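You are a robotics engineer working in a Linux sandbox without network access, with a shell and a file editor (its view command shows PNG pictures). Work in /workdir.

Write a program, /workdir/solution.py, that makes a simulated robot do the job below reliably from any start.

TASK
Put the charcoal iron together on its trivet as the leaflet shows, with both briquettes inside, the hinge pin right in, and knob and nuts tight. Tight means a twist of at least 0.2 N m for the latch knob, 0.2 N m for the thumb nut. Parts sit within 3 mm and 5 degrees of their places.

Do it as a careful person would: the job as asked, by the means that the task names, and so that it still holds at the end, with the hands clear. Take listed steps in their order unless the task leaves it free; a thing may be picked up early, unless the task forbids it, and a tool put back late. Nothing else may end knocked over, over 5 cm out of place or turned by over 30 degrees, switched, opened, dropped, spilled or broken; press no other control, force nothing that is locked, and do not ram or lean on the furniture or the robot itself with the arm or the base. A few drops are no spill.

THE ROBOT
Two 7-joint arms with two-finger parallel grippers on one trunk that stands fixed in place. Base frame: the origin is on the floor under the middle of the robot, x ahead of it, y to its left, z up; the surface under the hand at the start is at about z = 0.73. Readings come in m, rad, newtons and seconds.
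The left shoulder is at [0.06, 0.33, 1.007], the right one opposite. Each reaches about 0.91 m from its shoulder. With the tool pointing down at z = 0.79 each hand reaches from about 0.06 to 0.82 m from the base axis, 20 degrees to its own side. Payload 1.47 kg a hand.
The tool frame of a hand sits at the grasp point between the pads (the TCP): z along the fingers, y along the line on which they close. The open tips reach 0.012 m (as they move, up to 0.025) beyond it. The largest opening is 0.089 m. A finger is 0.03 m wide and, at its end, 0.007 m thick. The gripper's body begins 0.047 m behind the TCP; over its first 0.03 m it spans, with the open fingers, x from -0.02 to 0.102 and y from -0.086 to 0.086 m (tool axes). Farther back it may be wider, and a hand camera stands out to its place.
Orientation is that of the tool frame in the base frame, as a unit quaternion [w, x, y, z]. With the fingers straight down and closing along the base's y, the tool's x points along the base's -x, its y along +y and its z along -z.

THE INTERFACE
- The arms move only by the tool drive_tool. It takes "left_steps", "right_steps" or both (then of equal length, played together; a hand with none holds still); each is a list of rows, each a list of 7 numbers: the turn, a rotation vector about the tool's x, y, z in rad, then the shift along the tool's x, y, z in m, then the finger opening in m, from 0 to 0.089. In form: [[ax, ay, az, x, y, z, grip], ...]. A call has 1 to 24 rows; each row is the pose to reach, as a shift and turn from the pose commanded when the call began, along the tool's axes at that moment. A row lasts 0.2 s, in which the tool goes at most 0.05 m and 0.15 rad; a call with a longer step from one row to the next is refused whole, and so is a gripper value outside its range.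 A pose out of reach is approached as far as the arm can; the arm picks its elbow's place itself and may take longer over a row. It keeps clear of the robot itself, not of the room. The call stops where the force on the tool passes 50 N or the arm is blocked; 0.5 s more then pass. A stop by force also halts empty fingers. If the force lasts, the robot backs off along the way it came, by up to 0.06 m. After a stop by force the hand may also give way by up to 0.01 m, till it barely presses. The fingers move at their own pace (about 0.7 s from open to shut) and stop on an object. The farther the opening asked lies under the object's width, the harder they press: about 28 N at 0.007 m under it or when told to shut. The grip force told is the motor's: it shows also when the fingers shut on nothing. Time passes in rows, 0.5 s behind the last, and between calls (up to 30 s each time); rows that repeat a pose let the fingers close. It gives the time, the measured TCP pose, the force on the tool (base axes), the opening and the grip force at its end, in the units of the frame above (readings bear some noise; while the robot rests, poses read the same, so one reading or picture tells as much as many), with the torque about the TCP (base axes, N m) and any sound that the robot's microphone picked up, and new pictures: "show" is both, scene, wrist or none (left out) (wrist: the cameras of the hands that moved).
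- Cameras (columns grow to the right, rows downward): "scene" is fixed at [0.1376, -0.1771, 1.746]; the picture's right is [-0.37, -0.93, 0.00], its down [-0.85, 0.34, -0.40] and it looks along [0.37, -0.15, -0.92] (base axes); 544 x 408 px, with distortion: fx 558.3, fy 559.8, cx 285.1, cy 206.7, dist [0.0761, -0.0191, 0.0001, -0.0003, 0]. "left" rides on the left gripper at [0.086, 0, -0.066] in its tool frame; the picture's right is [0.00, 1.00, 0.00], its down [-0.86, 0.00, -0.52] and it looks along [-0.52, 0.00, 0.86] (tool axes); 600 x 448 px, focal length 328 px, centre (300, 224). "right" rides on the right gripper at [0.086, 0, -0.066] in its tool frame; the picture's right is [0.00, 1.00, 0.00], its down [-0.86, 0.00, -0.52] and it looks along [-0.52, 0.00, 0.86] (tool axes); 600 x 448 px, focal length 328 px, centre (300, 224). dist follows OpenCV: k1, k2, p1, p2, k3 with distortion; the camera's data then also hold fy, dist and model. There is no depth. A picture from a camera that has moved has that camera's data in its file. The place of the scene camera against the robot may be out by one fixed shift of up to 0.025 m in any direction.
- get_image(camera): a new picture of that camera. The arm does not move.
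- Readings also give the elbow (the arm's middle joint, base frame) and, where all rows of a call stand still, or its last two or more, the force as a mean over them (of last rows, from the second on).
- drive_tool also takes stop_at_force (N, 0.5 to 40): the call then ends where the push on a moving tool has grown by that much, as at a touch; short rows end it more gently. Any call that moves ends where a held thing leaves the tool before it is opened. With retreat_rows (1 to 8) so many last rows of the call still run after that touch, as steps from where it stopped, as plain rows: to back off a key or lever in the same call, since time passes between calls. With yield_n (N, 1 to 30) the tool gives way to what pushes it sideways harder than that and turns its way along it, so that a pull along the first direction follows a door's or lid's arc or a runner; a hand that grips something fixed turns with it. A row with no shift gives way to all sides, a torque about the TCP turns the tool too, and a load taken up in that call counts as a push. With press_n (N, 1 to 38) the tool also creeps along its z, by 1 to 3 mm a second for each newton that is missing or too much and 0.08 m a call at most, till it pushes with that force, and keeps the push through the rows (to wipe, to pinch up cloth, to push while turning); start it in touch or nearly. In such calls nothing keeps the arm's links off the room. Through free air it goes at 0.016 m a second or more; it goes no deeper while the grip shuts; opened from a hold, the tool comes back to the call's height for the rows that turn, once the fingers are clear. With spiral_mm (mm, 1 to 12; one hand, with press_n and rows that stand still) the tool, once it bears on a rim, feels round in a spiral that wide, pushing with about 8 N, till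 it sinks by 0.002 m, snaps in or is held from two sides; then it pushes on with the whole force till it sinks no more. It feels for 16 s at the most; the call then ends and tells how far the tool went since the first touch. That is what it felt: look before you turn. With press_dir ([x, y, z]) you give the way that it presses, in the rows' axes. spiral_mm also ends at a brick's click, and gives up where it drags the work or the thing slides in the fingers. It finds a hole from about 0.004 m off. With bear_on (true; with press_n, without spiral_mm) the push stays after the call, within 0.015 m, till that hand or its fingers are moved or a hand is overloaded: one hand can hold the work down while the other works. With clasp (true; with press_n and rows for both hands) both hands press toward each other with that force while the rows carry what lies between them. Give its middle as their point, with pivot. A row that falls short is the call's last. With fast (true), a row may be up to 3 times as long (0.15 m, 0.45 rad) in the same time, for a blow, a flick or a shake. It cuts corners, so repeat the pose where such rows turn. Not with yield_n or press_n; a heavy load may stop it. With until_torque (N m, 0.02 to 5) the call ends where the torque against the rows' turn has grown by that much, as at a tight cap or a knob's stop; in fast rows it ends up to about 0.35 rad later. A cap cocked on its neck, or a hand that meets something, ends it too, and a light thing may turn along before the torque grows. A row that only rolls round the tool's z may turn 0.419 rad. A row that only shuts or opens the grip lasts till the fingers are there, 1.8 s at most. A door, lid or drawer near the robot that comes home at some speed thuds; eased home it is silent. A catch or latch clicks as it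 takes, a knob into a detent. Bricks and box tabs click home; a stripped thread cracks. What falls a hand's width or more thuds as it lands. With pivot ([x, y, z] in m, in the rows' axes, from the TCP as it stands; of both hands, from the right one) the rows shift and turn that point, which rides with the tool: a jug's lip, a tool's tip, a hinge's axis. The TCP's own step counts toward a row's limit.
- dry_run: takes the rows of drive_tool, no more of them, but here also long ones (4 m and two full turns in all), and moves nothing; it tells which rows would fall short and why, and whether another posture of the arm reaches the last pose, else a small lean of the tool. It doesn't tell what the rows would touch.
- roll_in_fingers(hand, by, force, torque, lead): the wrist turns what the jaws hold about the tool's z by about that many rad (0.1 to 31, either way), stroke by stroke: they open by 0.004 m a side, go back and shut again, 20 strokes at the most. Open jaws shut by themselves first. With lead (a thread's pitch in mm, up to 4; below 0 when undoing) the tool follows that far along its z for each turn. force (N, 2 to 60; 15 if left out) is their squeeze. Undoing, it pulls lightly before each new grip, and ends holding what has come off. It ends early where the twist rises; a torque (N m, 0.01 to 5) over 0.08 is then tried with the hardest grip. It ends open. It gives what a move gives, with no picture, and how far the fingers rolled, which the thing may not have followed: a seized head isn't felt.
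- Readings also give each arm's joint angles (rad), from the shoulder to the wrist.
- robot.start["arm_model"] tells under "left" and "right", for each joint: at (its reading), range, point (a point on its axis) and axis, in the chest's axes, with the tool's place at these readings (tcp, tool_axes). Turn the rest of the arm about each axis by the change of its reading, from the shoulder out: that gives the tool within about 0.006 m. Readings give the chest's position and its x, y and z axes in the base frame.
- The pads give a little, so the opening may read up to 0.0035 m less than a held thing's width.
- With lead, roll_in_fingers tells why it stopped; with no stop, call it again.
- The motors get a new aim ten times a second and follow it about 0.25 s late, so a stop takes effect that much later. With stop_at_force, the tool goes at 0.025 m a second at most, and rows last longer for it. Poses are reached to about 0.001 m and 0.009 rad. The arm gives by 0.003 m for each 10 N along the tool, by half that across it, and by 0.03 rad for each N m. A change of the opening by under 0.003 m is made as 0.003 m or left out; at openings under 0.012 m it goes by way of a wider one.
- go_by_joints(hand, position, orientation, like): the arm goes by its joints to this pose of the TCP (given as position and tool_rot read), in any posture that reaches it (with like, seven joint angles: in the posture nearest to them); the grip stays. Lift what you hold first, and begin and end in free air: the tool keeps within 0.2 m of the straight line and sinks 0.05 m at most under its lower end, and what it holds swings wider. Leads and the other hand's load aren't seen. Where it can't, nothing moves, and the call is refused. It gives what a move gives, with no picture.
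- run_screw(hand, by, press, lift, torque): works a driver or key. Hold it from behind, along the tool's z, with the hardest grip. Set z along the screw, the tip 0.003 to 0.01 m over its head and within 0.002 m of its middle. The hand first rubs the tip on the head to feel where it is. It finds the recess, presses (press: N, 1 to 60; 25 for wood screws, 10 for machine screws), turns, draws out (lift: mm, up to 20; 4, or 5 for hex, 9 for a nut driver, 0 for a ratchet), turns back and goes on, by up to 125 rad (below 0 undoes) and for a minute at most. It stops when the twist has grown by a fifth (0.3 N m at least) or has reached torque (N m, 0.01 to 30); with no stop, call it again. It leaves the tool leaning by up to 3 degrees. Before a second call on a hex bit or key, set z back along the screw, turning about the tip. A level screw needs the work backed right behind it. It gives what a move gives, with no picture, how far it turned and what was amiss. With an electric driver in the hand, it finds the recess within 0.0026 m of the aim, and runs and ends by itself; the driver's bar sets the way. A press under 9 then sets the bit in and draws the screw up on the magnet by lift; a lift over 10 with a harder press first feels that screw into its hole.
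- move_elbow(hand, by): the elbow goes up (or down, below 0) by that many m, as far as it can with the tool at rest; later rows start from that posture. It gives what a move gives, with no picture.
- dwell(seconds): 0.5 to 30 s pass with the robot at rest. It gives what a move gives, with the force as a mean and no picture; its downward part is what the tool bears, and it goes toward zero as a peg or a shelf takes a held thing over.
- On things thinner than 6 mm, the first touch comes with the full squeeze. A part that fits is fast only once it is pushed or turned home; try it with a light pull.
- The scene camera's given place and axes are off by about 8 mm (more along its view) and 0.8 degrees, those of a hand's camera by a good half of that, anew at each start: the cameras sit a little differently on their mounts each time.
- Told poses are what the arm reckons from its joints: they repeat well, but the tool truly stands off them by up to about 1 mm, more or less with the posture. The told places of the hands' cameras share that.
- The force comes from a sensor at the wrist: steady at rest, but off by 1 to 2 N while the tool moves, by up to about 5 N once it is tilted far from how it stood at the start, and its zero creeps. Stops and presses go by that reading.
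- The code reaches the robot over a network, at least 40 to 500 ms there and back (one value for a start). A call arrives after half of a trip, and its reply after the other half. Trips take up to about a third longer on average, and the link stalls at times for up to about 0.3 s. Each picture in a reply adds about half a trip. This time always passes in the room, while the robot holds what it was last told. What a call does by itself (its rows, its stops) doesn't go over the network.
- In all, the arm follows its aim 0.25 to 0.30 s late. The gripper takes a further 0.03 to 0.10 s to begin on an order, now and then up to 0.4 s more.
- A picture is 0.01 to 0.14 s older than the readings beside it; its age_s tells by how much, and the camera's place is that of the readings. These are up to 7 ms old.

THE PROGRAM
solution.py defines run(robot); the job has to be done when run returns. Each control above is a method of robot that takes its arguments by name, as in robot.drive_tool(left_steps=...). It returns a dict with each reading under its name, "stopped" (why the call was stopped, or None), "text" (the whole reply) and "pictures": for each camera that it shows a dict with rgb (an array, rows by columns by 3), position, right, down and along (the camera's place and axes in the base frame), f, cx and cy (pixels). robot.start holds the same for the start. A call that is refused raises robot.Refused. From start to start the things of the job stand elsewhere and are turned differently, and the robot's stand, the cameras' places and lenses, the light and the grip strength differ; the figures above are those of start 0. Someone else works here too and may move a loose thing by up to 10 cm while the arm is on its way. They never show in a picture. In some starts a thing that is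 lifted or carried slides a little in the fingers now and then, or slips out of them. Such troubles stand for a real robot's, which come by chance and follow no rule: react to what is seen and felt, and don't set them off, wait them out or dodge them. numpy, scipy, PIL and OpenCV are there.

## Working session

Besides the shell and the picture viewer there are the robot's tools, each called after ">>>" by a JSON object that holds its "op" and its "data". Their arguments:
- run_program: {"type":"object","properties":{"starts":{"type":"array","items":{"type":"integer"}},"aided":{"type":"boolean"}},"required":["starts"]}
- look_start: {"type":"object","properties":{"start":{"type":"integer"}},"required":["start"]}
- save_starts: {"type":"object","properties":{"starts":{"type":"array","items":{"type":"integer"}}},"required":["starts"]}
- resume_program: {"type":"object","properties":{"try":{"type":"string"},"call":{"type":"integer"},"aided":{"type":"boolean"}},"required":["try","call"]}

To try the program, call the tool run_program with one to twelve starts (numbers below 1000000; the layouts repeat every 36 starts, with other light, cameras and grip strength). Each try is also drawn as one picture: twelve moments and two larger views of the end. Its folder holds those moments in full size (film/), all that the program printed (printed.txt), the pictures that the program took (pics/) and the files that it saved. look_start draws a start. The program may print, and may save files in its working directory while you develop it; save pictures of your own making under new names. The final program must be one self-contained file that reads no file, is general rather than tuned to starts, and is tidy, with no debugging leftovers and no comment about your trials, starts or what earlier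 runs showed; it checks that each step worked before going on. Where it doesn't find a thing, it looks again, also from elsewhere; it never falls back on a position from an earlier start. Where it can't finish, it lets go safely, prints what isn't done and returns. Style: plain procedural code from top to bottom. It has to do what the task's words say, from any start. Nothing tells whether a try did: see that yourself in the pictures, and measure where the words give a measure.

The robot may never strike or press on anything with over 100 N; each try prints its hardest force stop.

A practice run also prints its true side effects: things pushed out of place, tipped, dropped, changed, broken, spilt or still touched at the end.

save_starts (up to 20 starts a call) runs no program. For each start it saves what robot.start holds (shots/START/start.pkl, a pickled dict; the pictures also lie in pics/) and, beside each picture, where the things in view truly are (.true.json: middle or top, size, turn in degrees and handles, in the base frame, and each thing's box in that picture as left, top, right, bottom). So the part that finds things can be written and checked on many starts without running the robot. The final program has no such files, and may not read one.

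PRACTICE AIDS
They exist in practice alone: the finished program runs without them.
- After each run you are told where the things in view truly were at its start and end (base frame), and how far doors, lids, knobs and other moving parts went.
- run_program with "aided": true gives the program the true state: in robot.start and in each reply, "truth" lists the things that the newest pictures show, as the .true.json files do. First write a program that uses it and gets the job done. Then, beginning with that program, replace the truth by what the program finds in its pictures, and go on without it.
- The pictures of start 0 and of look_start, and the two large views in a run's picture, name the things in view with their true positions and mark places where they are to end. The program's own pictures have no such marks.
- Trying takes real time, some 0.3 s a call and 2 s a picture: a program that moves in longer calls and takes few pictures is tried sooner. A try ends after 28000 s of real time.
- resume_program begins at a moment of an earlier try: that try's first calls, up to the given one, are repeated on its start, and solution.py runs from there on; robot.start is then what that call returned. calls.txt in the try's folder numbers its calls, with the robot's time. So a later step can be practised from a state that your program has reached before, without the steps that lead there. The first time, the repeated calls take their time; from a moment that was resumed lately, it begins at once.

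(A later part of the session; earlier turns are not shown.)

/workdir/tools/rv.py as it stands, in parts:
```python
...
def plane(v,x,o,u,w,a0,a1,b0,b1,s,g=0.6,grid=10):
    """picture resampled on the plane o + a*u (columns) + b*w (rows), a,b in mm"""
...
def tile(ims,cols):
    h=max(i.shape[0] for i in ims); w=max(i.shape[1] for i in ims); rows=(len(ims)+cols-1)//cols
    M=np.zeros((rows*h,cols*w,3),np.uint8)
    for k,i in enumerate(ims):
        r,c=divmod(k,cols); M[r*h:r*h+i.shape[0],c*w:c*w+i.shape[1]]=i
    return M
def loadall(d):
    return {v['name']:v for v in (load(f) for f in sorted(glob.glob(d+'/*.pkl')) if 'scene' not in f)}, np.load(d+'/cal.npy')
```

>>> {"op": "run_program", "data": {"starts": [0,1,2,3,4,5,6,7,8,9,10,11], "aided": true}}

```text
start 0: the program ran to its end; ended at 99 s after 71 calls; force stops 0; side effects: none; picture: runs/022_start0/film.png
truly, at the start (base frame, m): fire grate middle [0.538, -0.069, 0.754], turned 160.0 degrees; charcoal briquette middle [0.38, -0.081, 0.748], turned -132.0 degrees; charcoal briquette middle [0.334, -0.291, 0.748], turned 91.0 degrees; iron lid middle [0.591, -0.316, 0.783], turned 87.0 degrees; hinge pin middle [0.488, -0.57, 0.746], turned -90.0 degrees; handle pillar middle [0.383, -0.324, 0.758], turned 15.0 degrees; handle pillar middle [0.345, -0.422, 0.758], turned 32.0 degrees; wooden handle middle [0.314, -0.525, 0.743], turned 111.0 degrees; latch knob middle [0.579, -0.607, 0.745], turned -10.0 degrees; thumb nut middle [0.607, -0.468, 0.737], turned 101.0 degrees; thumb nut middle [0.625, -0.519, 0.737], turned 146.0 degrees; charcoal iron body middle [0.46, -0.293, 0.791], turned -90.0 degrees; pressure screw middle [0.505, 0.065, 0.767], turned -90.0 degrees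; wing nut middle [0.435, 0.095, 0.749], turned -90.0 degrees; spacer tube middle [0.58, 0.05, 0.764], turned -90.0 degrees; crank middle [0.322, 0.13, 0.741], turned 0.0 degrees
truly, at the end (base frame, m): fire grate middle [0.538, -0.069, 0.754], turned 160.0 degrees; charcoal briquette middle [0.38, -0.081, 0.748], turned -132.0 degrees; charcoal briquette middle [0.334, -0.291, 0.748], turned 91.0 degrees; iron lid middle [0.591, -0.316, 0.783], turned 87.0 degrees; hinge pin middle [0.488, -0.57, 0.746], turned -90.0 degrees; handle pillar middle [0.383, -0.324, 0.758], turned 15.0 degrees; wooden handle middle [0.314, -0.525, 0.743], turned 111.0 degrees; latch knob middle [0.579, -0.607, 0.745], turned -10.0 degrees; thumb nut middle [0.607, -0.468, 0.737], turned 101.0 degrees; thumb nut middle [0.625, -0.519, 0.737], turned 146.0 degrees; charcoal iron body middle [0.46, -0.293, 0.791], turned -90.0 degrees; lower roller middle [0.404, 0.426, 0.759], turned -180.0 degrees; wing nut middle [0.435, 0.18, 0.749], turned -90.0 degrees; leaflet middle [0.809, -0.156, 0.863], turned -87.0 degrees; thick washer middle [0.515, 0.195, 0.749], turned -90.0 degrees; crank middle [0.322, 0.13, 0.741], turned 0.0 degrees

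start 1: the program ran to its end; ended at 132 s after 71 calls; force stops 0; side effects: none; picture: runs/022_start1/film.png
truly, at the start (base frame, m): fire grate middle [0.632, -0.019, 0.754], turned -88.0 degrees; charcoal briquette middle [0.366, 0.024, 0.748], turned -61.0 degrees; charcoal briquette middle [0.377, -0.105, 0.748], turned -122.0 degrees; iron lid middle [0.665, -0.227, 0.783], turned -95.0 degrees; hinge pin middle [0.537, -0.52, 0.746], turned -90.0 degrees; handle pillar middle [0.361, -0.348, 0.758], turned 164.0 degrees; handle pillar middle [0.362, -0.204, 0.758], turned -101.0 degrees; wooden handle middle [0.545, -0.583, 0.743], turned -2.0 degrees; latch knob middle [0.504, -0.434, 0.753], turned -62.0 degrees; thumb nut middle [0.63, -0.399, 0.737], turned 112.0 degrees; thumb nut middle [0.726, -0.409, 0.737], turned 62.0 degrees; charcoal iron body middle [0.51, -0.243, 0.791], turned -90.0 degrees; pressure screw middle [0.555, 0.115, 0.767], turned -90.0 degrees; wing nut middle [0.485, 0.145, 0.749], turned -90.0 degrees; crank middle [0.372, 0.18, 0.741], turned 0.0 degrees
truly, at the end (base frame, m): fire grate middle [0.632, -0.019, 0.754], turned -88.0 degrees; charcoal briquette middle [0.366, 0.024, 0.748], turned -61.0 degrees; charcoal briquette middle [0.377, -0.105, 0.748], turned -122.0 degrees; iron lid middle [0.665, -0.227, 0.783], turned -95.0 degrees; hinge pin middle [0.537, -0.52, 0.746], turned -90.0 degrees; handle pillar middle [0.361, -0.348, 0.758], turned 164.0 degrees; handle pillar middle [0.362, -0.204, 0.758], turned -101.0 degrees; wooden handle middle [0.545, -0.583, 0.743], turned -2.0 degrees; latch knob middle [0.504, -0.434, 0.753], turned -62.0 degrees; thumb nut middle [0.63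, -0.399, 0.737], turned 112.0 degrees; thumb nut middle [0.726, -0.409, 0.737], turned 62.0 degrees; charcoal iron body middle [0.51, -0.243, 0.791], turned -90.0 degrees; leaflet middle [0.869, -0.138, 0.863], turned -91.0 degrees; wing nut middle [0.485, 0.23, 0.749], turned -90.0 degrees; crank middle [0.372, 0.18, 0.741], turned 0.0 degrees; thick washer middle [0.565, 0.245, 0.749], turned -90.0 degrees

start 2: the program ran to its end; ended at 103 s after 71 calls; force stops 0; side effects: none; picture: runs/022_start2/film.png
truly, at the start (base frame, m): fire grate middle [0.64, -0.01, 0.754], turned 82.0 degrees; charcoal briquette middle [0.361, -0.158, 0.748], turned -179.0 degrees; charcoal briquette middle [0.525, -0.001, 0.748], turned -69.0 degrees; iron lid middle [0.65, -0.22, 0.783], turned -104.0 degrees; hinge pin middle [0.538, -0.52, 0.746], turned -90.0 degrees; handle pillar middle [0.406, -0.142, 0.758], turned -23.0 degrees; handle pillar middle [0.668, -0.494, 0.758], turned -47.0 degrees; wooden handle middle [0.377, -0.332, 0.743], turned -79.0 degrees; latch knob middle [0.403, -0.523, 0.745], turned -35.0 degrees; thumb nut middle [0.53, -0.446, 0.745], turned 118.0 degrees; thumb nut middle [0.675, -0.37, 0.737], turned 24.0 degrees; pressure screw middle [0.555, 0.115, 0.767], turned -90.0 degrees; charcoal iron body middle [0.51, -0.243, 0.791], turned -90.0 degrees; wing nut middle [0.485, 0.145, 0.749], turned -90.0 degrees; crank middle [0.372, 0.18, 0.741], turned 0.0 degrees; spacer tube middle [0.63, 0.1, 0.764], turned -90.0 degrees
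truly, at the end (base frame, m): fire grate middle [0.64, -0.01, 0.754], turned 82.0 degrees; charcoal briquette middle [0.361, -0.158, 0.748], turned -179.0 degrees; charcoal briquette middle [0.525, -0.001, 0.748], turned -69.0 degrees; iron lid middle [0.65, -0.22, 0.783], turned -104.0 degrees; hinge pin middle [0.538, -0.52, 0.746], turned -90.0 degrees; handle pillar middle [0.406, -0.142, 0.758], turned -23.0 degrees; handle pillar middle [0.668, -0.494, 0.758], turned -47.0 degrees; wooden handle middle [0.377, -0.332, 0.743], turned -79.0 degrees; latch knob middle [0.403, -0.523, 0.745], turned -35.0 degrees; thumb nut middle [0.53, -0.446, 0.745], turned 118.0 degrees; thumb nut middle [0.675, -0.37, 0.737], turned 24.0 degrees; charcoal iron body middle [0.51, -0.243, 0.791], turned -90.0 degrees; leaflet middle [0.872, -0.196, 0.863], turned -91.0 degrees; upper roller middle [0.374, 0.49, 0.759], turned -180.0 degrees; lower roller middle [0.454, 0.476, 0.759], turned -180.0 degrees; wing nut middle [0.485, 0.23, 0.749], turned -90.0 degrees

start 3: the program ran to its end; ended at 86 s after 71 calls; force stops 0; side effects: none; picture: runs/022_start3/film.png
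truly, at the start (base frame, m): fire grate middle [0.485, -0.032, 0.754], turned 85.0 degrees; charcoal briquette middle [0.375, -0.089, 0.748], turned 170.0 degrees; charcoal briquette middle [0.309, -0.067, 0.748], turned 110.0 degrees; iron lid middle [0.63, -0.217, 0.783], turned -91.0 degrees; hinge pin middle [0.487, -0.52, 0.746], turned -90.0 degrees; handle pillar middle [0.541, -0.333, 0.758], turned 69.0 degrees; handle pillar middle [0.574, -0.495, 0.758], turned 40.0 degrees; wooden handle middle [0.324, -0.334, 0.743], turned 34.0 degrees; latch knob middle [0.406, -0.505, 0.753], turned -19.0 degrees; thumb nut middle [0.486, -0.396, 0.745], turned 75.0 degrees; thumb nut middle [0.471, -0.451, 0.745], turned -62.0 degrees; pressure screw middle [0.505, 0.115, 0.767], turned -90.0 degrees; charcoal iron body middle [0.46, -0.243, 0.791], turned -90.0 degrees; wing nut middle [0.435, 0.145, 0.749], turned -90.0 degrees; spacer tube middle [0.58, 0.1, 0.764], turned -90.0 degrees; crank middle [0.322, 0.18, 0.741], turned 0.0 degrees
truly, at the end (base frame, m): fire grate middle [0.485, -0.032, 0.754], turned 85.0 degrees; charcoal briquette middle [0.375, -0.089, 0.748], turned 170.0 degrees; charcoal briquette middle [0.309, -0.067, 0.748], turned 110.0 degrees; iron lid middle [0.63, -0.217, 0.783], turned -91.0 degrees; hinge pin middle [0.487, -0.52, 0.746], turned -90.0 degrees; handle pillar middle [0.541, -0.333, 0.758], turned 69.0 degrees; handle pillar middle [0.574, -0.495, 0.758], turned 40.0 degrees; wooden handle middle [0.324, -0.334, 0.743], turned 34.0 degrees; latch knob middle [0.406, -0.505, 0.753], turned -19.0 degrees; thumb nut middle [0.486, -0.396, 0.745], turned 75.0 degrees; thumb nut middle [0.471, -0.451, 0.745], turned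 -62.0 degrees; charcoal iron body middle [0.46, -0.243, 0.791], turned -90.0 degrees; upper roller middle [0.324, 0.49, 0.759], turned 180.0 degrees; lower roller middle [0.404, 0.475, 0.759], turned 180.0 degrees; wing nut middle [0.435, 0.23, 0.749], turned -90.0 degrees; crank middle [0.322, 0.18, 0.741], turned 0.0 degrees

start 4: the program ran to its end; ended at 95 s after 71 calls; force stops 0; side effects: none; picture: runs/022_start4/film.png
truly, at the start (base frame, m): fire grate middle [0.559, -0.012, 0.754], turned 179.0 degrees; charcoal briquette middle [0.385, 0.076, 0.748], turned 61.0 degrees; charcoal briquette middle [0.411, -0.14, 0.748], turned -23.0 degrees; iron lid middle [0.66, -0.421, 0.783], turned -97.0 degrees; hinge pin middle [0.537, -0.52, 0.746], turned -90.0 degrees; handle pillar middle [0.372, -0.44, 0.758], turned 11.0 degrees; handle pillar middle [0.676, -0.141, 0.758], turned -170.0 degrees; wooden handle middle [0.386, -0.269, 0.743], turned 112.0 degrees; latch knob middle [0.451, -0.552, 0.747], turned 62.0 degrees; thumb nut middle [0.452, -0.376, 0.737], turned -90.0 degrees; thumb nut middle [0.518, -0.442, 0.745], turned -101.0 degrees; pressure screw middle [0.555, 0.115, 0.767], turned -90.0 degrees; wing nut middle [0.485, 0.145, 0.749], turned -90.0 degrees; charcoal iron body middle [0.51, -0.243, 0.791], turned -90.0 degrees; crank middle [0.372, 0.18, 0.741], turned 0.0 degrees; spacer tube middle [0.63, 0.1, 0.764], turned -90.0 degrees
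truly, at the end (base frame, m): fire grate middle [0.559, -0.012, 0.754], turned 179.0 degrees; charcoal briquette middle [0.385, 0.076, 0.748], turned 61.0 degrees; charcoal briquette middle [0.411, -0.14, 0.748], turned -23.0 degrees; iron lid middle [0.66, -0.421, 0.783], turned -97.0 degrees; hinge pin middle [0.537, -0.52, 0.746], turned -90.0 degrees; handle pillar middle [0.372, -0.44, 0.758], turned 11.0 degrees; handle pillar middle [0.676, -0.141, 0.758], turned -170.0 degrees; wooden handle middle [0.386, -0.269, 0.743], turned 112.0 degrees; latch knob middle [0.451, -0.552, 0.747], turned 62.0 degrees; thumb nut middle [0.452, -0.376, 0.737], turned -90.0 degrees; thumb nut middle [0.518, -0.442, 0.745], turned -101.0 degrees; charcoal iron body middle [0.51, -0.243, 0.791], turned -90.0 degrees; upper roller middle [0.374, 0.49, 0.759], turned 180.0 degrees; lower roller middle [0.454, 0.475, 0.759], turned 180.0 degrees; wing nut middle [0.485, 0.23, 0.749], turned -90.0 degrees; crank middle [0.372, 0.18, 0.741], turned 0.0 degrees

start 5: the program ran to its end; ended at 98 s after 71 calls; force stops 0; side effects: none; picture: runs/022_start5/film.png
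truly, at the start (base frame, m): fire grate middle [0.711, -0.027, 0.754], turned 169.0 degrees; charcoal briquette middle [0.51, 0.053, 0.748], turned 177.0 degrees; charcoal briquette middle [0.472, -0.049, 0.748], turned 45.0 degrees; iron lid middle [0.752, -0.29, 0.783], turned -85.0 degrees; hinge pin middle [0.638, -0.52, 0.746], turned -90.0 degrees; handle pillar middle [0.499, -0.177, 0.758], turned -119.0 degrees; handle pillar middle [0.482, -0.374, 0.758], turned 163.0 degrees; wooden handle middle [0.481, -0.487, 0.743], turned -99.0 degrees; latch knob middle [0.557, -0.453, 0.753], turned 39.0 degrees; thumb nut middle [0.635, -0.422, 0.745], turned -78.0 degrees; thumb nut middle [0.67, -0.472, 0.745], turned 45.0 degrees; pressure screw middle [0.655, 0.115, 0.767], turned -90.0 degrees; wing nut middle [0.585, 0.145, 0.749], turned -90.0 degrees; crank middle [0.472, 0.18, 0.741], turned 0.0 degrees; charcoal iron body middle [0.61, -0.243, 0.791], turned -90.0 degrees; wing nut middle [0.585, 0.23, 0.749], turned -90.0 degrees
truly, at the end (base frame, m): fire grate middle [0.711, -0.027, 0.754], turned 169.0 degrees; charcoal briquette middle [0.51, 0.053, 0.748], turned 177.0 degrees; charcoal briquette middle [0.472, -0.049, 0.748], turned 45.0 degrees; iron lid middle [0.752, -0.29, 0.783], turned -85.0 degrees; hinge pin middle [0.638, -0.52, 0.746], turned -90.0 degrees; handle pillar middle [0.499, -0.177, 0.758], turned -119.0 degrees; handle pillar middle [0.482, -0.374, 0.758], turned 163.0 degrees; wooden handle middle [0.481, -0.487, 0.743], turned -99.0 degrees; latch knob middle [0.557, -0.453, 0.753], turned 39.0 degrees; thumb nut middle [0.635, -0.422, 0.745], turned -78.0 degrees; thumb nut middle [0.67, -0.472, 0.745], turned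 45.0 degrees; charcoal iron body middle [0.61, -0.243, 0.791], turned -90.0 degrees; upper roller middle [0.474, 0.49, 0.759], turned -180.0 degrees; leaflet middle [0.932, -0.179, 0.863], turned -89.0 degrees; crank middle [0.472, 0.18, 0.741], turned 0.0 degrees; lower roller middle [0.554, 0.476, 0.759], turned -180.0 degrees

start 6: the program ran to its end; ended at 100 s after 71 calls; force stops 0; side effects: none; picture: runs/022_start6/film.png
truly, at the start (base frame, m): fire grate middle [0.452, -0.066, 0.754], turned -90.0 degrees; charcoal briquette middle [0.32, -0.042, 0.748], turned 178.0 degrees; charcoal briquette middle [0.313, -0.178, 0.748], turned 134.0 degrees; iron lid middle [0.591, -0.329, 0.783], turned -84.0 degrees; hinge pin middle [0.487, -0.57, 0.746], turned -90.0 degrees; handle pillar middle [0.341, -0.279, 0.758], turned 48.0 degrees; handle pillar middle [0.365, -0.372, 0.758], turned 72.0 degrees; wooden handle middle [0.298, -0.386, 0.743], turned -104.0 degrees; latch knob middle [0.405, -0.536, 0.753], turned 37.0 degrees; thumb nut middle [0.422, -0.434, 0.742], turned -69.0 degrees; thumb nut middle [0.458, -0.506, 0.745], turned 165.0 degrees; pressure screw middle [0.505, 0.065, 0.767], turned -90.0 degrees; wing nut middle [0.435, 0.095, 0.749], turned -90.0 degrees; charcoal iron body middle [0.46, -0.293, 0.791], turned -90.0 degrees; spacer tube middle [0.58, 0.05, 0.764], turned -90.0 degrees; crank middle [0.322, 0.13, 0.741], turned 0.0 degrees
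truly, at the end (base frame, m): fire grate middle [0.452, -0.066, 0.754], turned -90.0 degrees; charcoal briquette middle [0.32, -0.042, 0.748], turned 178.0 degrees; charcoal briquette middle [0.313, -0.178, 0.748], turned 134.0 degrees; iron lid middle [0.591, -0.329, 0.783], turned -84.0 degrees; hinge pin middle [0.487, -0.57, 0.746], turned -90.0 degrees; handle pillar middle [0.341, -0.279, 0.758], turned 48.0 degrees; handle pillar middle [0.365, -0.372, 0.758], turned 72.0 degrees; wooden handle middle [0.298, -0.386, 0.743], turned -104.0 degrees; latch knob middle [0.405, -0.536, 0.753], turned 37.0 degrees; thumb nut middle [0.422, -0.434, 0.742], turned -69.0 degrees; thumb nut middle [0.458, -0.506, 0.745], turned 165.0 degrees; charcoal iron body middle [0.46, -0.293, 0.791], turned -90.0 degrees; lower roller middle [0.404, 0.425, 0.759], turned 180.0 degrees; wing nut middle [0.435, 0.18, 0.749], turned -90.0 degrees; thick washer middle [0.515, 0.195, 0.749], turned -90.0 degrees; crank middle [0.322, 0.13, 0.741], turned 0.0 degrees

start 7: the program ran to its end; ended at 123 s after 71 calls; force stops 0; side effects: none; picture: runs/022_start7/film.png
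truly, at the start (base frame, m): fire grate middle [0.597, -0.116, 0.754], turned -88.0 degrees; charcoal briquette middle [0.46, -0.122, 0.748], turned 157.0 degrees; charcoal briquette middle [0.441, -0.316, 0.748], turned 78.0 degrees; iron lid middle [0.703, -0.376, 0.783], turned 76.0 degrees; hinge pin middle [0.588, -0.62, 0.746], turned -90.0 degrees; handle pillar middle [0.452, -0.643, 0.758], turned 12.0 degrees; handle pillar middle [0.746, -0.568, 0.758], turned 127.0 degrees; wooden handle middle [0.421, -0.534, 0.743], turned 128.0 degrees; latch knob middle [0.523, -0.611, 0.753], turned -95.0 degrees; thumb nut middle [0.566, -0.515, 0.745], turned -81.0 degrees; thumb nut middle [0.533, -0.568, 0.745], turned -90.0 degrees; pressure screw middle [0.605, 0.015, 0.767], turned -90.0 degrees; wing nut middle [0.535, 0.045, 0.749], turned -90.0 degrees; crank middle [0.422, 0.08, 0.741], turned 0.0 degrees; charcoal iron body middle [0.56, -0.343, 0.791], turned -90.0 degrees; spacer tube middle [0.68, 0.0, 0.764], turned -90.0 degrees
truly, at the end (base frame, m): fire grate middle [0.597, -0.116, 0.754], turned -88.0 degrees; charcoal briquette middle [0.46, -0.122, 0.748], turned 157.0 degrees; charcoal briquette middle [0.441, -0.316, 0.748], turned 78.0 degrees; iron lid middle [0.703, -0.376, 0.783], turned 76.0 degrees; hinge pin middle [0.588, -0.62, 0.746], turned -90.0 degrees; handle pillar middle [0.452, -0.643, 0.758], turned 12.0 degrees; handle pillar middle [0.746, -0.568, 0.758], turned 127.0 degrees; wooden handle middle [0.421, -0.534, 0.743], turned 128.0 degrees; latch knob middle [0.523, -0.611, 0.753], turned -95.0 degrees; thumb nut middle [0.566, -0.515, 0.745], turned -81.0 degrees; thumb nut middle [0.533, -0.568, 0.745],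 turned -90.0 degrees; charcoal iron body middle [0.56, -0.343, 0.791], turned -90.0 degrees; upper roller middle [0.424, 0.39, 0.759], turned -180.0 degrees; lower roller middle [0.504, 0.376, 0.759], turned -180.0 degrees; pressure block middle [0.407, 0.595, 0.766], turned -90.0 degrees; bearing block middle [0.48, 0.595, 0.761], turned -90.0 degrees

start 8: the program ran to its end; ended at 97 s after 71 calls; force stops 0; side effects: none; picture: runs/022_start8/film.png
truly, at the start (base frame, m): fire grate middle [0.6, -0.112, 0.754], turned 172.0 degrees; charcoal briquette middle [0.353, 0.034, 0.748], turned 13.0 degrees; charcoal briquette middle [0.427, -0.122, 0.748], turned 60.0 degrees; iron lid middle [0.661, -0.355, 0.783], turned -86.0 degrees; hinge pin middle [0.538, -0.57, 0.746], turned -90.0 degrees; handle pillar middle [0.375, -0.325, 0.758], turned 23.0 degrees; handle pillar middle [0.348, -0.518, 0.758], turned 49.0 degrees; wooden handle middle [0.382, -0.599, 0.743], turned -145.0 degrees; latch knob middle [0.48, -0.497, 0.753], turned -102.0 degrees; thumb nut middle [0.463, -0.43, 0.739], turned -98.0 degrees; thumb nut middle [0.403, -0.47, 0.737], turned 176.0 degrees; pressure screw middle [0.555, 0.065, 0.767], turned -90.0 degrees; wing nut middle [0.485, 0.095, 0.749], turned -90.0 degrees; crank middle [0.372, 0.13, 0.741], turned 0.0 degrees; charcoal iron body middle [0.51, -0.293, 0.791], turned -90.0 degrees; spacer tube middle [0.63, 0.05, 0.764], turned -90.0 degrees
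truly, at the end (base frame, m): fire grate middle [0.6, -0.112, 0.754], turned 172.0 degrees; charcoal briquette middle [0.353, 0.034, 0.748], turned 13.0 degrees; charcoal briquette middle [0.427, -0.122, 0.748], turned 60.0 degrees; iron lid middle [0.661, -0.355, 0.783], turned -86.0 degrees; hinge pin middle [0.538, -0.57, 0.746], turned -90.0 degrees; handle pillar middle [0.375, -0.325, 0.758], turned 23.0 degrees; handle pillar middle [0.348, -0.518, 0.758], turned 49.0 degrees; wooden handle middle [0.382, -0.599, 0.743], turned -145.0 degrees; latch knob middle [0.48, -0.497, 0.753], turned -102.0 degrees; thumb nut middle [0.463, -0.43, 0.739], turned -98.0 degrees; thumb nut middle [0.403, -0.47, 0.737], turned 176.0 degrees; charcoal iron body middle [0.51, -0.293, 0.791], turned -90.0 degrees; upper roller middle [0.374, 0.44, 0.759], turned -180.0 degrees; lower roller middle [0.454, 0.426, 0.759], turned -180.0 degrees; wing nut middle [0.485, 0.18, 0.749], turned -90.0 degrees; crank middle [0.372, 0.13, 0.741], turned 0.0 degrees

start 9: the program ran to its end; ended at 87 s after 71 calls; force stops 0; side effects: none; picture: runs/022_start9/film.png
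truly, at the start (base frame, m): fire grate middle [0.469, -0.085, 0.754], turned -67.0 degrees; charcoal briquette middle [0.358, -0.06, 0.748], turned 53.0 degrees; charcoal briquette middle [0.324, -0.275, 0.748], turned -114.0 degrees; iron lid middle [0.632, -0.302, 0.783], turned -93.0 degrees; hinge pin middle [0.538, -0.57, 0.746], turned -90.0 degrees; handle pillar middle [0.345, -0.329, 0.758], turned -47.0 degrees; handle pillar middle [0.405, -0.359, 0.758], turned 150.0 degrees; wooden handle middle [0.367, -0.476, 0.743], turned 66.0 degrees; latch knob middle [0.415, -0.592, 0.745], turned 157.0 degrees; thumb nut middle [0.504, -0.462, 0.745], turned -89.0 degrees; thumb nut middle [0.555, -0.479, 0.745], turned 61.0 degrees; pressure screw middle [0.555, 0.065, 0.767], turned -90.0 degrees; wing nut middle [0.485, 0.095, 0.749], turned -90.0 degrees; spacer tube middle [0.63, 0.05, 0.764], turned -90.0 degrees; crank middle [0.372, 0.13, 0.741], turned 0.0 degrees; thick washer middle [0.565, 0.135, 0.749], turned -90.0 degrees
truly, at the end (base frame, m): fire grate middle [0.469, -0.085, 0.754], turned -67.0 degrees; charcoal briquette middle [0.358, -0.06, 0.748], turned 53.0 degrees; charcoal briquette middle [0.324, -0.275, 0.748], turned -114.0 degrees; iron lid middle [0.632, -0.302, 0.783], turned -93.0 degrees; hinge pin middle [0.538, -0.57, 0.746], turned -90.0 degrees; handle pillar middle [0.345, -0.329, 0.758], turned -47.0 degrees; handle pillar middle [0.405, -0.359, 0.758], turned 150.0 degrees; wooden handle middle [0.367, -0.476, 0.743], turned 66.0 degrees; latch knob middle [0.415, -0.592, 0.745], turned 157.0 degrees; thumb nut middle [0.504, -0.462, 0.745], turned -89.0 degrees; thumb nut middle [0.555, -0.479, 0.745], turned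 61.0 degrees; charcoal iron body middle [0.51, -0.293, 0.791], turned -90.0 degrees; lower roller middle [0.454, 0.426, 0.759], turned -180.0 degrees; leaflet middle [0.809, -0.207, 0.863], turned -93.0 degrees; wing nut middle [0.485, 0.18, 0.749], turned -90.0 degrees; crank middle [0.372, 0.13, 0.741], turned 0.0 degrees

start 10: the program ran to its end; ended at 99 s after 71 calls; force stops 0; side effects: none; picture: runs/022_start10/film.png
truly, at the start (base frame, m): fire grate middle [0.462, -0.14, 0.754], turned -153.0 degrees; charcoal briquette middle [0.286, -0.08, 0.748], turned -85.0 degrees; iron lid middle [0.528, -0.348, 0.783], turned -93.0 degrees; hinge pin middle [0.438, -0.62, 0.746], turned -90.0 degrees; handle pillar middle [0.251, -0.515, 0.758], turned 104.0 degrees; handle pillar middle [0.275, -0.474, 0.758], turned 121.0 degrees; wooden handle middle [0.277, -0.315, 0.743], turned -52.0 degrees; latch knob middle [0.424, -0.559, 0.753], turned -103.0 degrees; thumb nut middle [0.327, -0.468, 0.737], turned -156.0 degrees; thumb nut middle [0.374, -0.562, 0.745], turned 35.0 degrees; pressure screw middle [0.455, 0.015, 0.767], turned -90.0 degrees; spacer tube middle [0.53, 0.0, 0.764], turned -90.0 degrees; spacer tube middle [0.53, 0.05, 0.764], turned -90.0 degrees; wing nut middle [0.385, 0.045, 0.749], turned -90.0 degrees; thick washer middle [0.465, 0.085, 0.749], turned -90.0 degrees; coil spring middle [0.53, 0.1, 0.753], turned -90.0 degrees
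truly, at the end (base frame, m): fire grate middle [0.462, -0.14, 0.754], turned -153.0 degrees; charcoal briquette middle [0.286, -0.08, 0.748], turned -85.0 degrees; charcoal briquette middle [0.29, -0.166, 0.748], turned 95.0 degrees; iron lid middle [0.528, -0.348, 0.783], turned -93.0 degrees; hinge pin middle [0.438, -0.62, 0.746], turned -90.0 degrees; handle pillar middle [0.251, -0.515, 0.758], turned 104.0 degrees; handle pillar middle [0.275, -0.474, 0.758], turned 121.0 degrees; wooden handle middle [0.277, -0.315, 0.743], turned -52.0 degrees; latch knob middle [0.424, -0.559, 0.753], turned -103.0 degrees; thumb nut middle [0.327, -0.468, 0.737], turned -156.0 degrees; thumb nut middle [0.374, -0.562, 0.745], turned 35.0 degrees; charcoal iron body middle [0.41, -0.343, 0.791], turned -90.0 degrees; lower roller middle [0.354, 0.376, 0.759], turned -180.0 degrees; upper roller middle [0.274, 0.39, 0.759], turned -180.0 degrees; wing nut middle [0.385, 0.13, 0.749], turned -90.0 degrees; thick washer middle [0.465, 0.145, 0.749], turned -90.0 degrees

start 11: the program ran to its end; ended at 102 s after 71 calls; force stops 0; side effects: none; picture: runs/022_start11/film.png
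truly, at the start (base frame, m): fire grate middle [0.636, -0.044, 0.754], turned 83.0 degrees; charcoal briquette middle [0.443, -0.02, 0.748], turned 74.0 degrees; charcoal briquette middle [0.492, -0.126, 0.748], turned 112.0 degrees; iron lid middle [0.75, -0.267, 0.783], turned -106.0 degrees; hinge pin middle [0.637, -0.52, 0.746], turned -90.0 degrees; handle pillar middle [0.591, -0.436, 0.766], turned -87.0 degrees; handle pillar middle [0.427, -0.558, 0.758], turned -37.0 degrees; wooden handle middle [0.513, -0.376, 0.743], turned -95.0 degrees; latch knob middle [0.475, -0.52, 0.745], turned -29.0 degrees; thumb nut middle [0.646, -0.477, 0.745], turned -137.0 degrees; thumb nut middle [0.72, -0.534, 0.737], turned 42.0 degrees; charcoal iron body middle [0.61, -0.243, 0.791], turned -90.0 degrees; pressure screw middle [0.655, 0.115, 0.767], turned -90.0 degrees; wing nut middle [0.585, 0.145, 0.749], turned -90.0 degrees; crank middle [0.472, 0.18, 0.741], turned 0.0 degrees; spacer tube middle [0.73, 0.1, 0.764], turned -90.0 degrees
truly, at the end (base frame, m): fire grate middle [0.636, -0.044, 0.754], turned 83.0 degrees; charcoal briquette middle [0.443, -0.02, 0.748], turned 74.0 degrees; charcoal briquette middle [0.492, -0.126, 0.748], turned 112.0 degrees; iron lid middle [0.75, -0.267, 0.783], turned -106.0 degrees; hinge pin middle [0.637, -0.52, 0.746], turned -90.0 degrees; handle pillar middle [0.591, -0.436, 0.766], turned -87.0 degrees; handle pillar middle [0.427, -0.558, 0.758], turned -37.0 degrees; wooden handle middle [0.513, -0.376, 0.743], turned -95.0 degrees; latch knob middle [0.475, -0.52, 0.745], turned -29.0 degrees; thumb nut middle [0.646, -0.477, 0.745], turned -137.0 degrees; thumb nut middle [0.72, -0.534, 0.737],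 turned 42.0 degrees; charcoal iron body middle [0.61, -0.243, 0.791], turned -90.0 degrees; crank middle [0.472, 0.18, 0.741], turned 0.0 degrees; leaflet middle [0.957, -0.173, 0.863], turned -94.0 degrees; wing nut middle [0.585, 0.23, 0.749], turned -90.0 degrees
```

```bash
cd /workdir
cat > tools/data.py <<'EOF'
import pickle, cv2, numpy as np
def load(s, run='022'):
    L = pickle.load(open(f'/workdir/runs/{run}_start{s}/log.pkl', 'rb'))
    for e in L:
        e['pic']['rgb'] = cv2.imdecode(e['pic']['rgb'], 1)
    return L
def truths(L):
    T = {}
    for e in L:
        for t in e['truth'] or []:
            l = T.setdefault(t['name'], [])
            if all(np.linalg.norm(np.array(t['centre']) - u['centre']) > 0.005 for u in l): l.append(t)
    return T
def sheet(ims, cols, scale=1.0, gamma=1.0, out='/workdir/tmp/m.png'):
    ims = [cv2.resize(i, None, fx=scale, fy=scale, interpolation=cv2.INTER_AREA if scale < 1 else cv2.INTER_CUBIC) for i in ims]
    h, w = max(i.shape[0] for i in ims), max(i.shape[1] for i in ims)
    S = np.zeros((h * -(-len(ims) // cols), w * cols, 3), np.uint8)
    for k, i in enumerate(ims): S[k // cols * h:k // cols * h + i.shape[0], k % cols * w:k % cols * w + i.shape[1]] = i
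    cv2.imwrite(out, (255 * (S[:, :, ::-1] / 255.) ** gamma).astype(np.uint8))
EOF
python3 - <<'EOF'
import sys; sys.path.insert(0,'tools')
from data import *
for s in range(12):
    L=load(s); T=truths(L); b=np.array(T['charcoal iron body'][0]['centre']); l=T['leaflet'][0]
    print(s,(np.array(l['centre'])-b).round(3),l['size'],l['yaw'],l['tilt'],l['foot_top_z'], 'mean',L[4]['pic']['rgb'].mean((0,1)).round())
L=load(6)
sheet([e['pic']['rgb'] for e in L[:12]],4,0.62)
EOF
```

```text
0 [0.349 0.137 0.072] [0.42, 0.193, 0.265] -87.0 0 [0.73, 0.995] mean [120.  99.  80.]
1 [0.359 0.105 0.072] [0.42, 0.193, 0.265] -91.0 0 [0.73, 0.995] mean [93. 82. 67.]
2 [0.362 0.047 0.072] [0.42, 0.193, 0.265] -91.0 0 [0.73, 0.995] mean [109.  95.  81.]
3 [0.345 0.103 0.072] [0.42, 0.193, 0.265] -92.0 0 [0.73, 0.995] mean [111.  99.  90.]
4 [0.324 0.183 0.072] [0.42, 0.193, 0.265] -86.0 0 [0.73, 0.995] mean [118. 100.  81.]
5 [0.322 0.064 0.072] [0.42, 0.193, 0.265] -89.0 0 [0.73, 0.995] mean [105.  87.  66.]
6 [0.339 0.048 0.072] [0.42, 0.193, 0.265] -83.0 0 [0.73, 0.995] mean [147. 120.  96.]
7 [0.358 0.067 0.072] [0.42, 0.193, 0.265] -89.0 0 [0.73, 0.995] mean [128. 104.  85.]
8 [0.334 0.1   0.072] [0.42, 0.193, 0.265] -87.0 0 [0.73, 0.995] mean [104.  91.  76.]
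9 [0.299 0.086 0.072] [0.42, 0.193, 0.265] -93.0 0 [0.73, 0.995] mean [112.  99.  86.]
10 [0.327 0.193 0.072] [0.42, 0.193, 0.265] -81.0 0 [0.73, 0.995] mean [100.  86.  73.]
11 [0.347 0.07  0.072] [0.42, 0.193, 0.265] -94.0 0 [0.73, 0.995] mean [95. 81. 66.]
```

View /workdir/tmp/m.png

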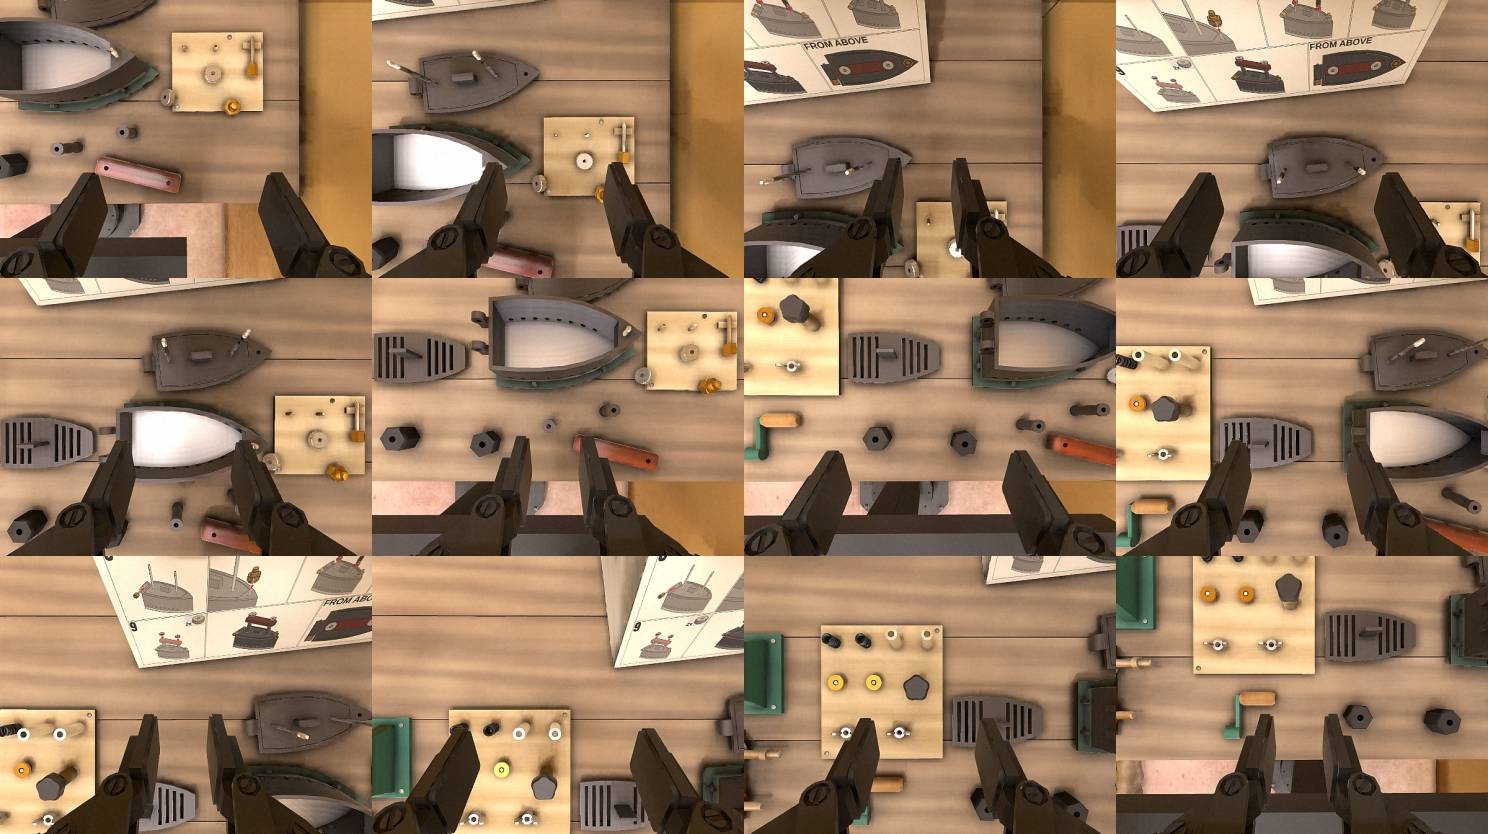

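```bash
cd /workdir && python3 - <<'EOF'
import sys; sys.path.insert(0,'tools')
from data import *
L=load(6)
print([e['tag'] for e in L[12:]])
sheet([L[i]['pic']['rgb'] for i in (12,13,15,19,20,25)],3,0.95,0.75)
EOF
```

```text
['body', 'body', 'body', 'body', 'fire grate', 'charcoal briquette', 'charcoal briquette', 'iron lid', 'hinge pin', 'latch knob', 'handle pillar', 'handle pillar', 'wooden handle', 'thumb nut', 'thumb nut']
```

View /workdir/tmp/m.png

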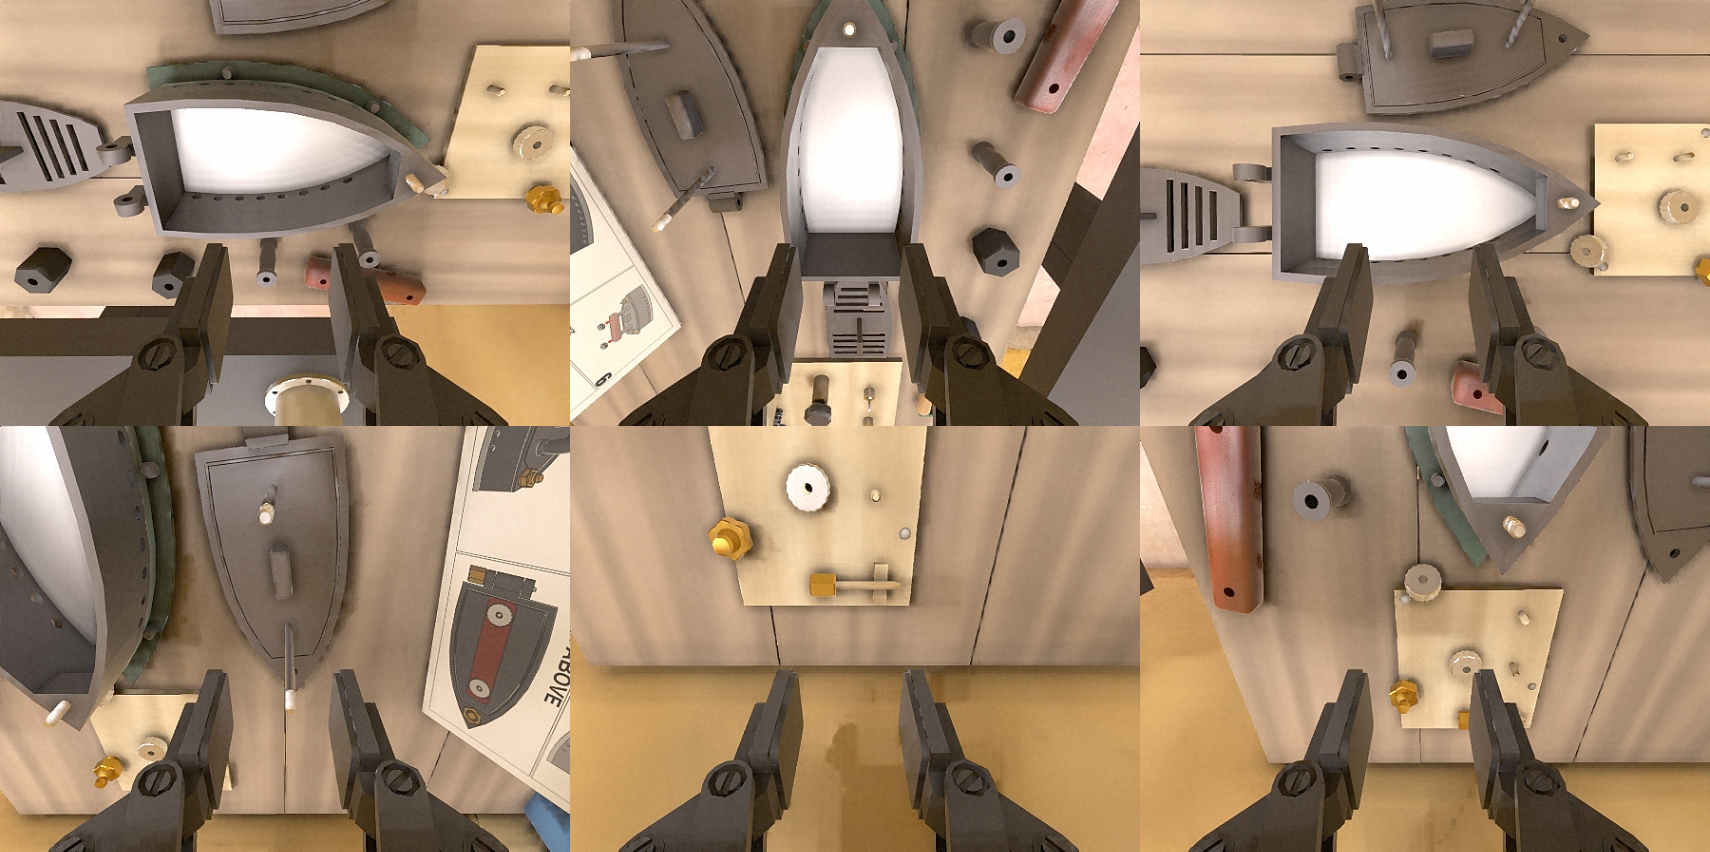

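```bash
cd /workdir && cat tools/rv.py; sed -n 1,60p tools/calib.py; ls runs/004_start0 runs/005_start0 | grep pkl | tr '\n' ' '
```

```text
import sys; sys.path.insert(0,'/workdir/tools')
from calib import *
def plane(v,x,o,u,w,a0,a1,b0,b1,s,g=0.6,grid=10):
    """picture resampled on the plane o + a*u (columns) + b*w (rows), a,b in mm"""
    B,A=np.meshgrid(np.arange(b0,b1,s),np.arange(a0,a1,s),indexing='ij')
    P=np.array(o)+1e-3*(A[...,None]*np.array(u)+B[...,None]*np.array(w))
    uv=proj(v,P,x).astype(np.float32)
    im=cv2.remap(v['rgb'],uv[...,0],uv[...,1],cv2.INTER_CUBIC)[:,:,::-1]
    im=np.clip(255*(im/max(60,np.percentile(im,98)))**g,0,255).astype(np.uint8).copy()
    for a in range(int(np.ceil(a0/grid))*grid,int(a1),grid):
        cv2.putText(im,str(a),(int((a-a0)/s)-8,10),0,0.33,(0,255,255),1)
        for b in range(int(np.ceil(b0/grid))*grid,int(b1),grid):
            cv2.drawMarker(im,(int(round((a-a0)/s)),int(round((b-b0)/s))),(0,255,255) if a*b else (0,0,255),0,4,1)
    for b in range(int(np.ceil(b0/grid))*grid,int(b1),grid): cv2.putText(im,str(b),(0,int((b-b0)/s)+3),0,0.33,(0,255,255),1)
    cv2.putText(im,v['name'],(30,25),0,0.45,(0,255,0),1)
    return im
def tri(obs,x):
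    A=np.zeros((3,3)); b=np.zeros(3)
    for v,uv in obs:
        c,d=rays(v,np.array(uv,float),x); M=np.eye(3)-np.outer(d[0],d[0]); A+=M; b+=M@c
    P=np.linalg.solve(A,b)
    return P,[np.linalg.norm(proj(v,P,x)-uv).round(1) for v,uv in obs]
def tile(ims,cols):
    h=max(i.shape[0] for i in ims); w=max(i.shape[1] for i in ims); rows=(len(ims)+cols-1)//cols
    M=np.zeros((rows*h,cols*w,3),np.uint8)
    for k,i in enumerate(ims):
        r,c=divmod(k,cols); M[r*h:r*h+i.shape[0],c*w:c*w+i.shape[1]]=i
    return M
def loadall(d):
    return {v['name']:v for v in (load(f) for f in sorted(glob.glob(d+'/*.pkl')) if 'scene' not in f)}, np.load(d+'/cal.npy')
import pickle, glob, sys, numpy as np, cv2
from scipy.optimize import least_squares
from scipy.spatial.transform import Rotation as Rot
def load(f):
    d=pickle.load(open(f,'rb')); p=d['pic']
    return dict(name=f.split('/')[-1][:-4], rgb=p['rgb'], c=np.array(p['position']), R=np.array([p['right'],p['down'],p['along']]).T, f=p['f'], cx=p['cx'], cy=p['cy'], tp=d['pose'][0], tR=d['pose'][1], raw=p)
def corr(v,x):
    return v['c']+v['R']@x[3:6], v['R']@Rot.from_rotvec(x[:3]).as_matrix()
def proj(v,P,x):
    c,R=corr(v,x); q=(np.asarray(P)-c)@R
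    return q[...,:2]/q[...,2:]*v['f']+[v['cx']-.5,v['cy']-.5]
def rays(v,uv,x):
    c,R=corr(v,x); uv=np.atleast_2d(uv)
    d=np.c_[(uv-[v['cx']-.5,v['cy']-.5])/v['f'],np.ones(len(uv))]@R.T
    return c,d/np.linalg.norm(d,axis=1,keepdims=True)
def rect(v,x,z,x0,x1,y0,y1,s):
    X,Y=np.meshgrid(np.arange(x0,x1,s),np.arange(y0,y1,s),indexing='ij')
    uv=proj(v,np.stack([X,Y,np.full_like(X,z)],-1),x).astype(np.float32)
    return cv2.remap(v['rgb'],uv[...,0],uv[...,1],cv2.INTER_CUBIC)
if __name__=='__main__':
    V=[load(f) for f in sorted(glob.glob(sys.argv[1]+'/*.pkl')) if 'scene' not in f]
    for v in V[:6]: print(v['name'], (v['tR'].T@(v['c']-v['tp'])).round(5), Rot.from_matrix(v['tR'].T@v['R']).as_rotvec().round(4), [k for k in v['raw'] if k!='rgb'])
    sift=cv2.SIFT_create(contrastThreshold=0.02)
    mask=np.full((448,600),255,np.uint8); mask[290:,:190]=0; mask[290:,420:]=0
    for v in V:
        g=(255*(cv2.cvtColor(v['rgb'],cv2.COLOR_RGB2GRAY)/255.)**.6).astype(np.uint8)
        k,d=sift.detectAndCompute(g,mask); v['k']=np.array([p.pt for p in k])-.25; v['d']=d
    M=[]; bf=cv2.BFMatcher()
    def gap(a,b,ua,ub,x):
        ca,da=rays(a,ua,x); cb,db=rays(b,ub,x); n=np.cross(da,db); nn=np.linalg.norm(n,axis=1)
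        e=(n@(cb-ca))/nn; ta=np.einsum('ij,ij->i',np.cross(cb-ca,db),n)/nn**2
        return e,ta,ca+da*ta[:,None]
    for i,a in enumerate(V):
        for b in V[:i]:
            if np.linalg.norm(a['c']-b['c'])<0.03: continue
            m=[p for p,q in bf.knnMatch(a['d'],b['d'],k=2) if p.distance<0.7*q.distance]
            if len(m)<5: continue
            ua=a['k'][[p.queryIdx for p in m]]; ub=b['k'][[p.trainIdx for p in m]]
            e,t,P=gap(a,b,ua,ub,np.zeros(6)); ok=(abs(e)<0.012)&(t>0.08)&(t<0.6)&(P[:,2]>0.71)
            if ok.sum()>=4: M.append((a,b,ua[ok][:25],ub[ok][:25],t[ok][:25]))
    print(len(M),sum(len(m[2]) for m in M))
    r=least_squares(lambda x:np.concatenate([gap(a,b,ua,ub,x)[0]/t*328 for a,b,ua,ub,t in M]),np.zeros(6),loss='cauchy',x_scale=[.01]*3+[.004]*3)
    print(r.x.round(5),np.median(abs(r.fun)), np.sqrt(np.diag(np.linalg.inv(r.jac.T@r.jac))).round(5))
    np.save(sys.argv[1]+'/cal.npy',r.x)
body_f.pkl body_s2.pkl body_top.pkl briq.pkl grate_f.pkl grate_s.pkl grate_top.pkl handle_s.pkl handle_top.pkl hinge_f.pkl hinge_top.pkl knob_s.pkl knob_top.pkl lid_f.pkl lid_s1.pkl lid_s2.pkl lid_top.pkl nose_f.pkl nose_top.pkl nut_s.pkl nut_top.pkl pillar_s.pkl pillar_top.pkl pin_f.pkl pin_s.pkl pin_top.pkl body_top2.pkl body_top3.pkl briq.pkl briq_top.pkl fing00.pkl fing15.pkl fing25.pkl fing35.pkl fing50.pkl fing70.pkl fing89.pkl grate_b.pkl grate_f.pkl grate_s.pkl grate_s2.pkl grate_top.pkl handle_s.pkl handle_top.pkl hinge_b.pkl hinge_f.pkl hinge_s.pkl hinge_top.pkl knob_s.pkl lid_b.pkl lid_s1.pkl lid_s2.pkl lid_top2.pkl nose_f.pkl nose_s.pkl nut_s.pkl pillar_s.pkl pillar_top.pkl pin_f.pkl pin_s.pkl pin_top.pkl 
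```

```bash
cd /workdir && python3 - <<'EOF'
import sys; sys.path.insert(0,'tools')
from rv import *
V4,x4=loadall('runs/004_start0'); V,x=loadall('runs/005_start0')
print(x4,x)
o=[0.460,-0.293+0.0885,0.819]
a=plane(V['body_top2'],x,o,[0,-1,0],[-1,0,0],-25,205,-55,55,0.16)
c,s=np.cos(np.radians(87)),np.sin(np.radians(87))
o=np.array([0.591,-0.316,0.741])-0.0885*np.array([c,s,0])
b=plane(V['lid_top2'],x,o,[c,s,0],[s,-c,0],-25,205,-55,55,0.16)
cv2.imwrite('tmp/m.png',tile([a,b],1))
EOF
```

```text
[-0.00131002 -0.00101817  0.00105543 -0.00107347 -0.00114452  0.00177395] [ 6.22779783e-05 -2.38405988e-03  1.70867992e-03 -8.44447632e-04
 -4.99593040e-04  1.57984619e-03]
```

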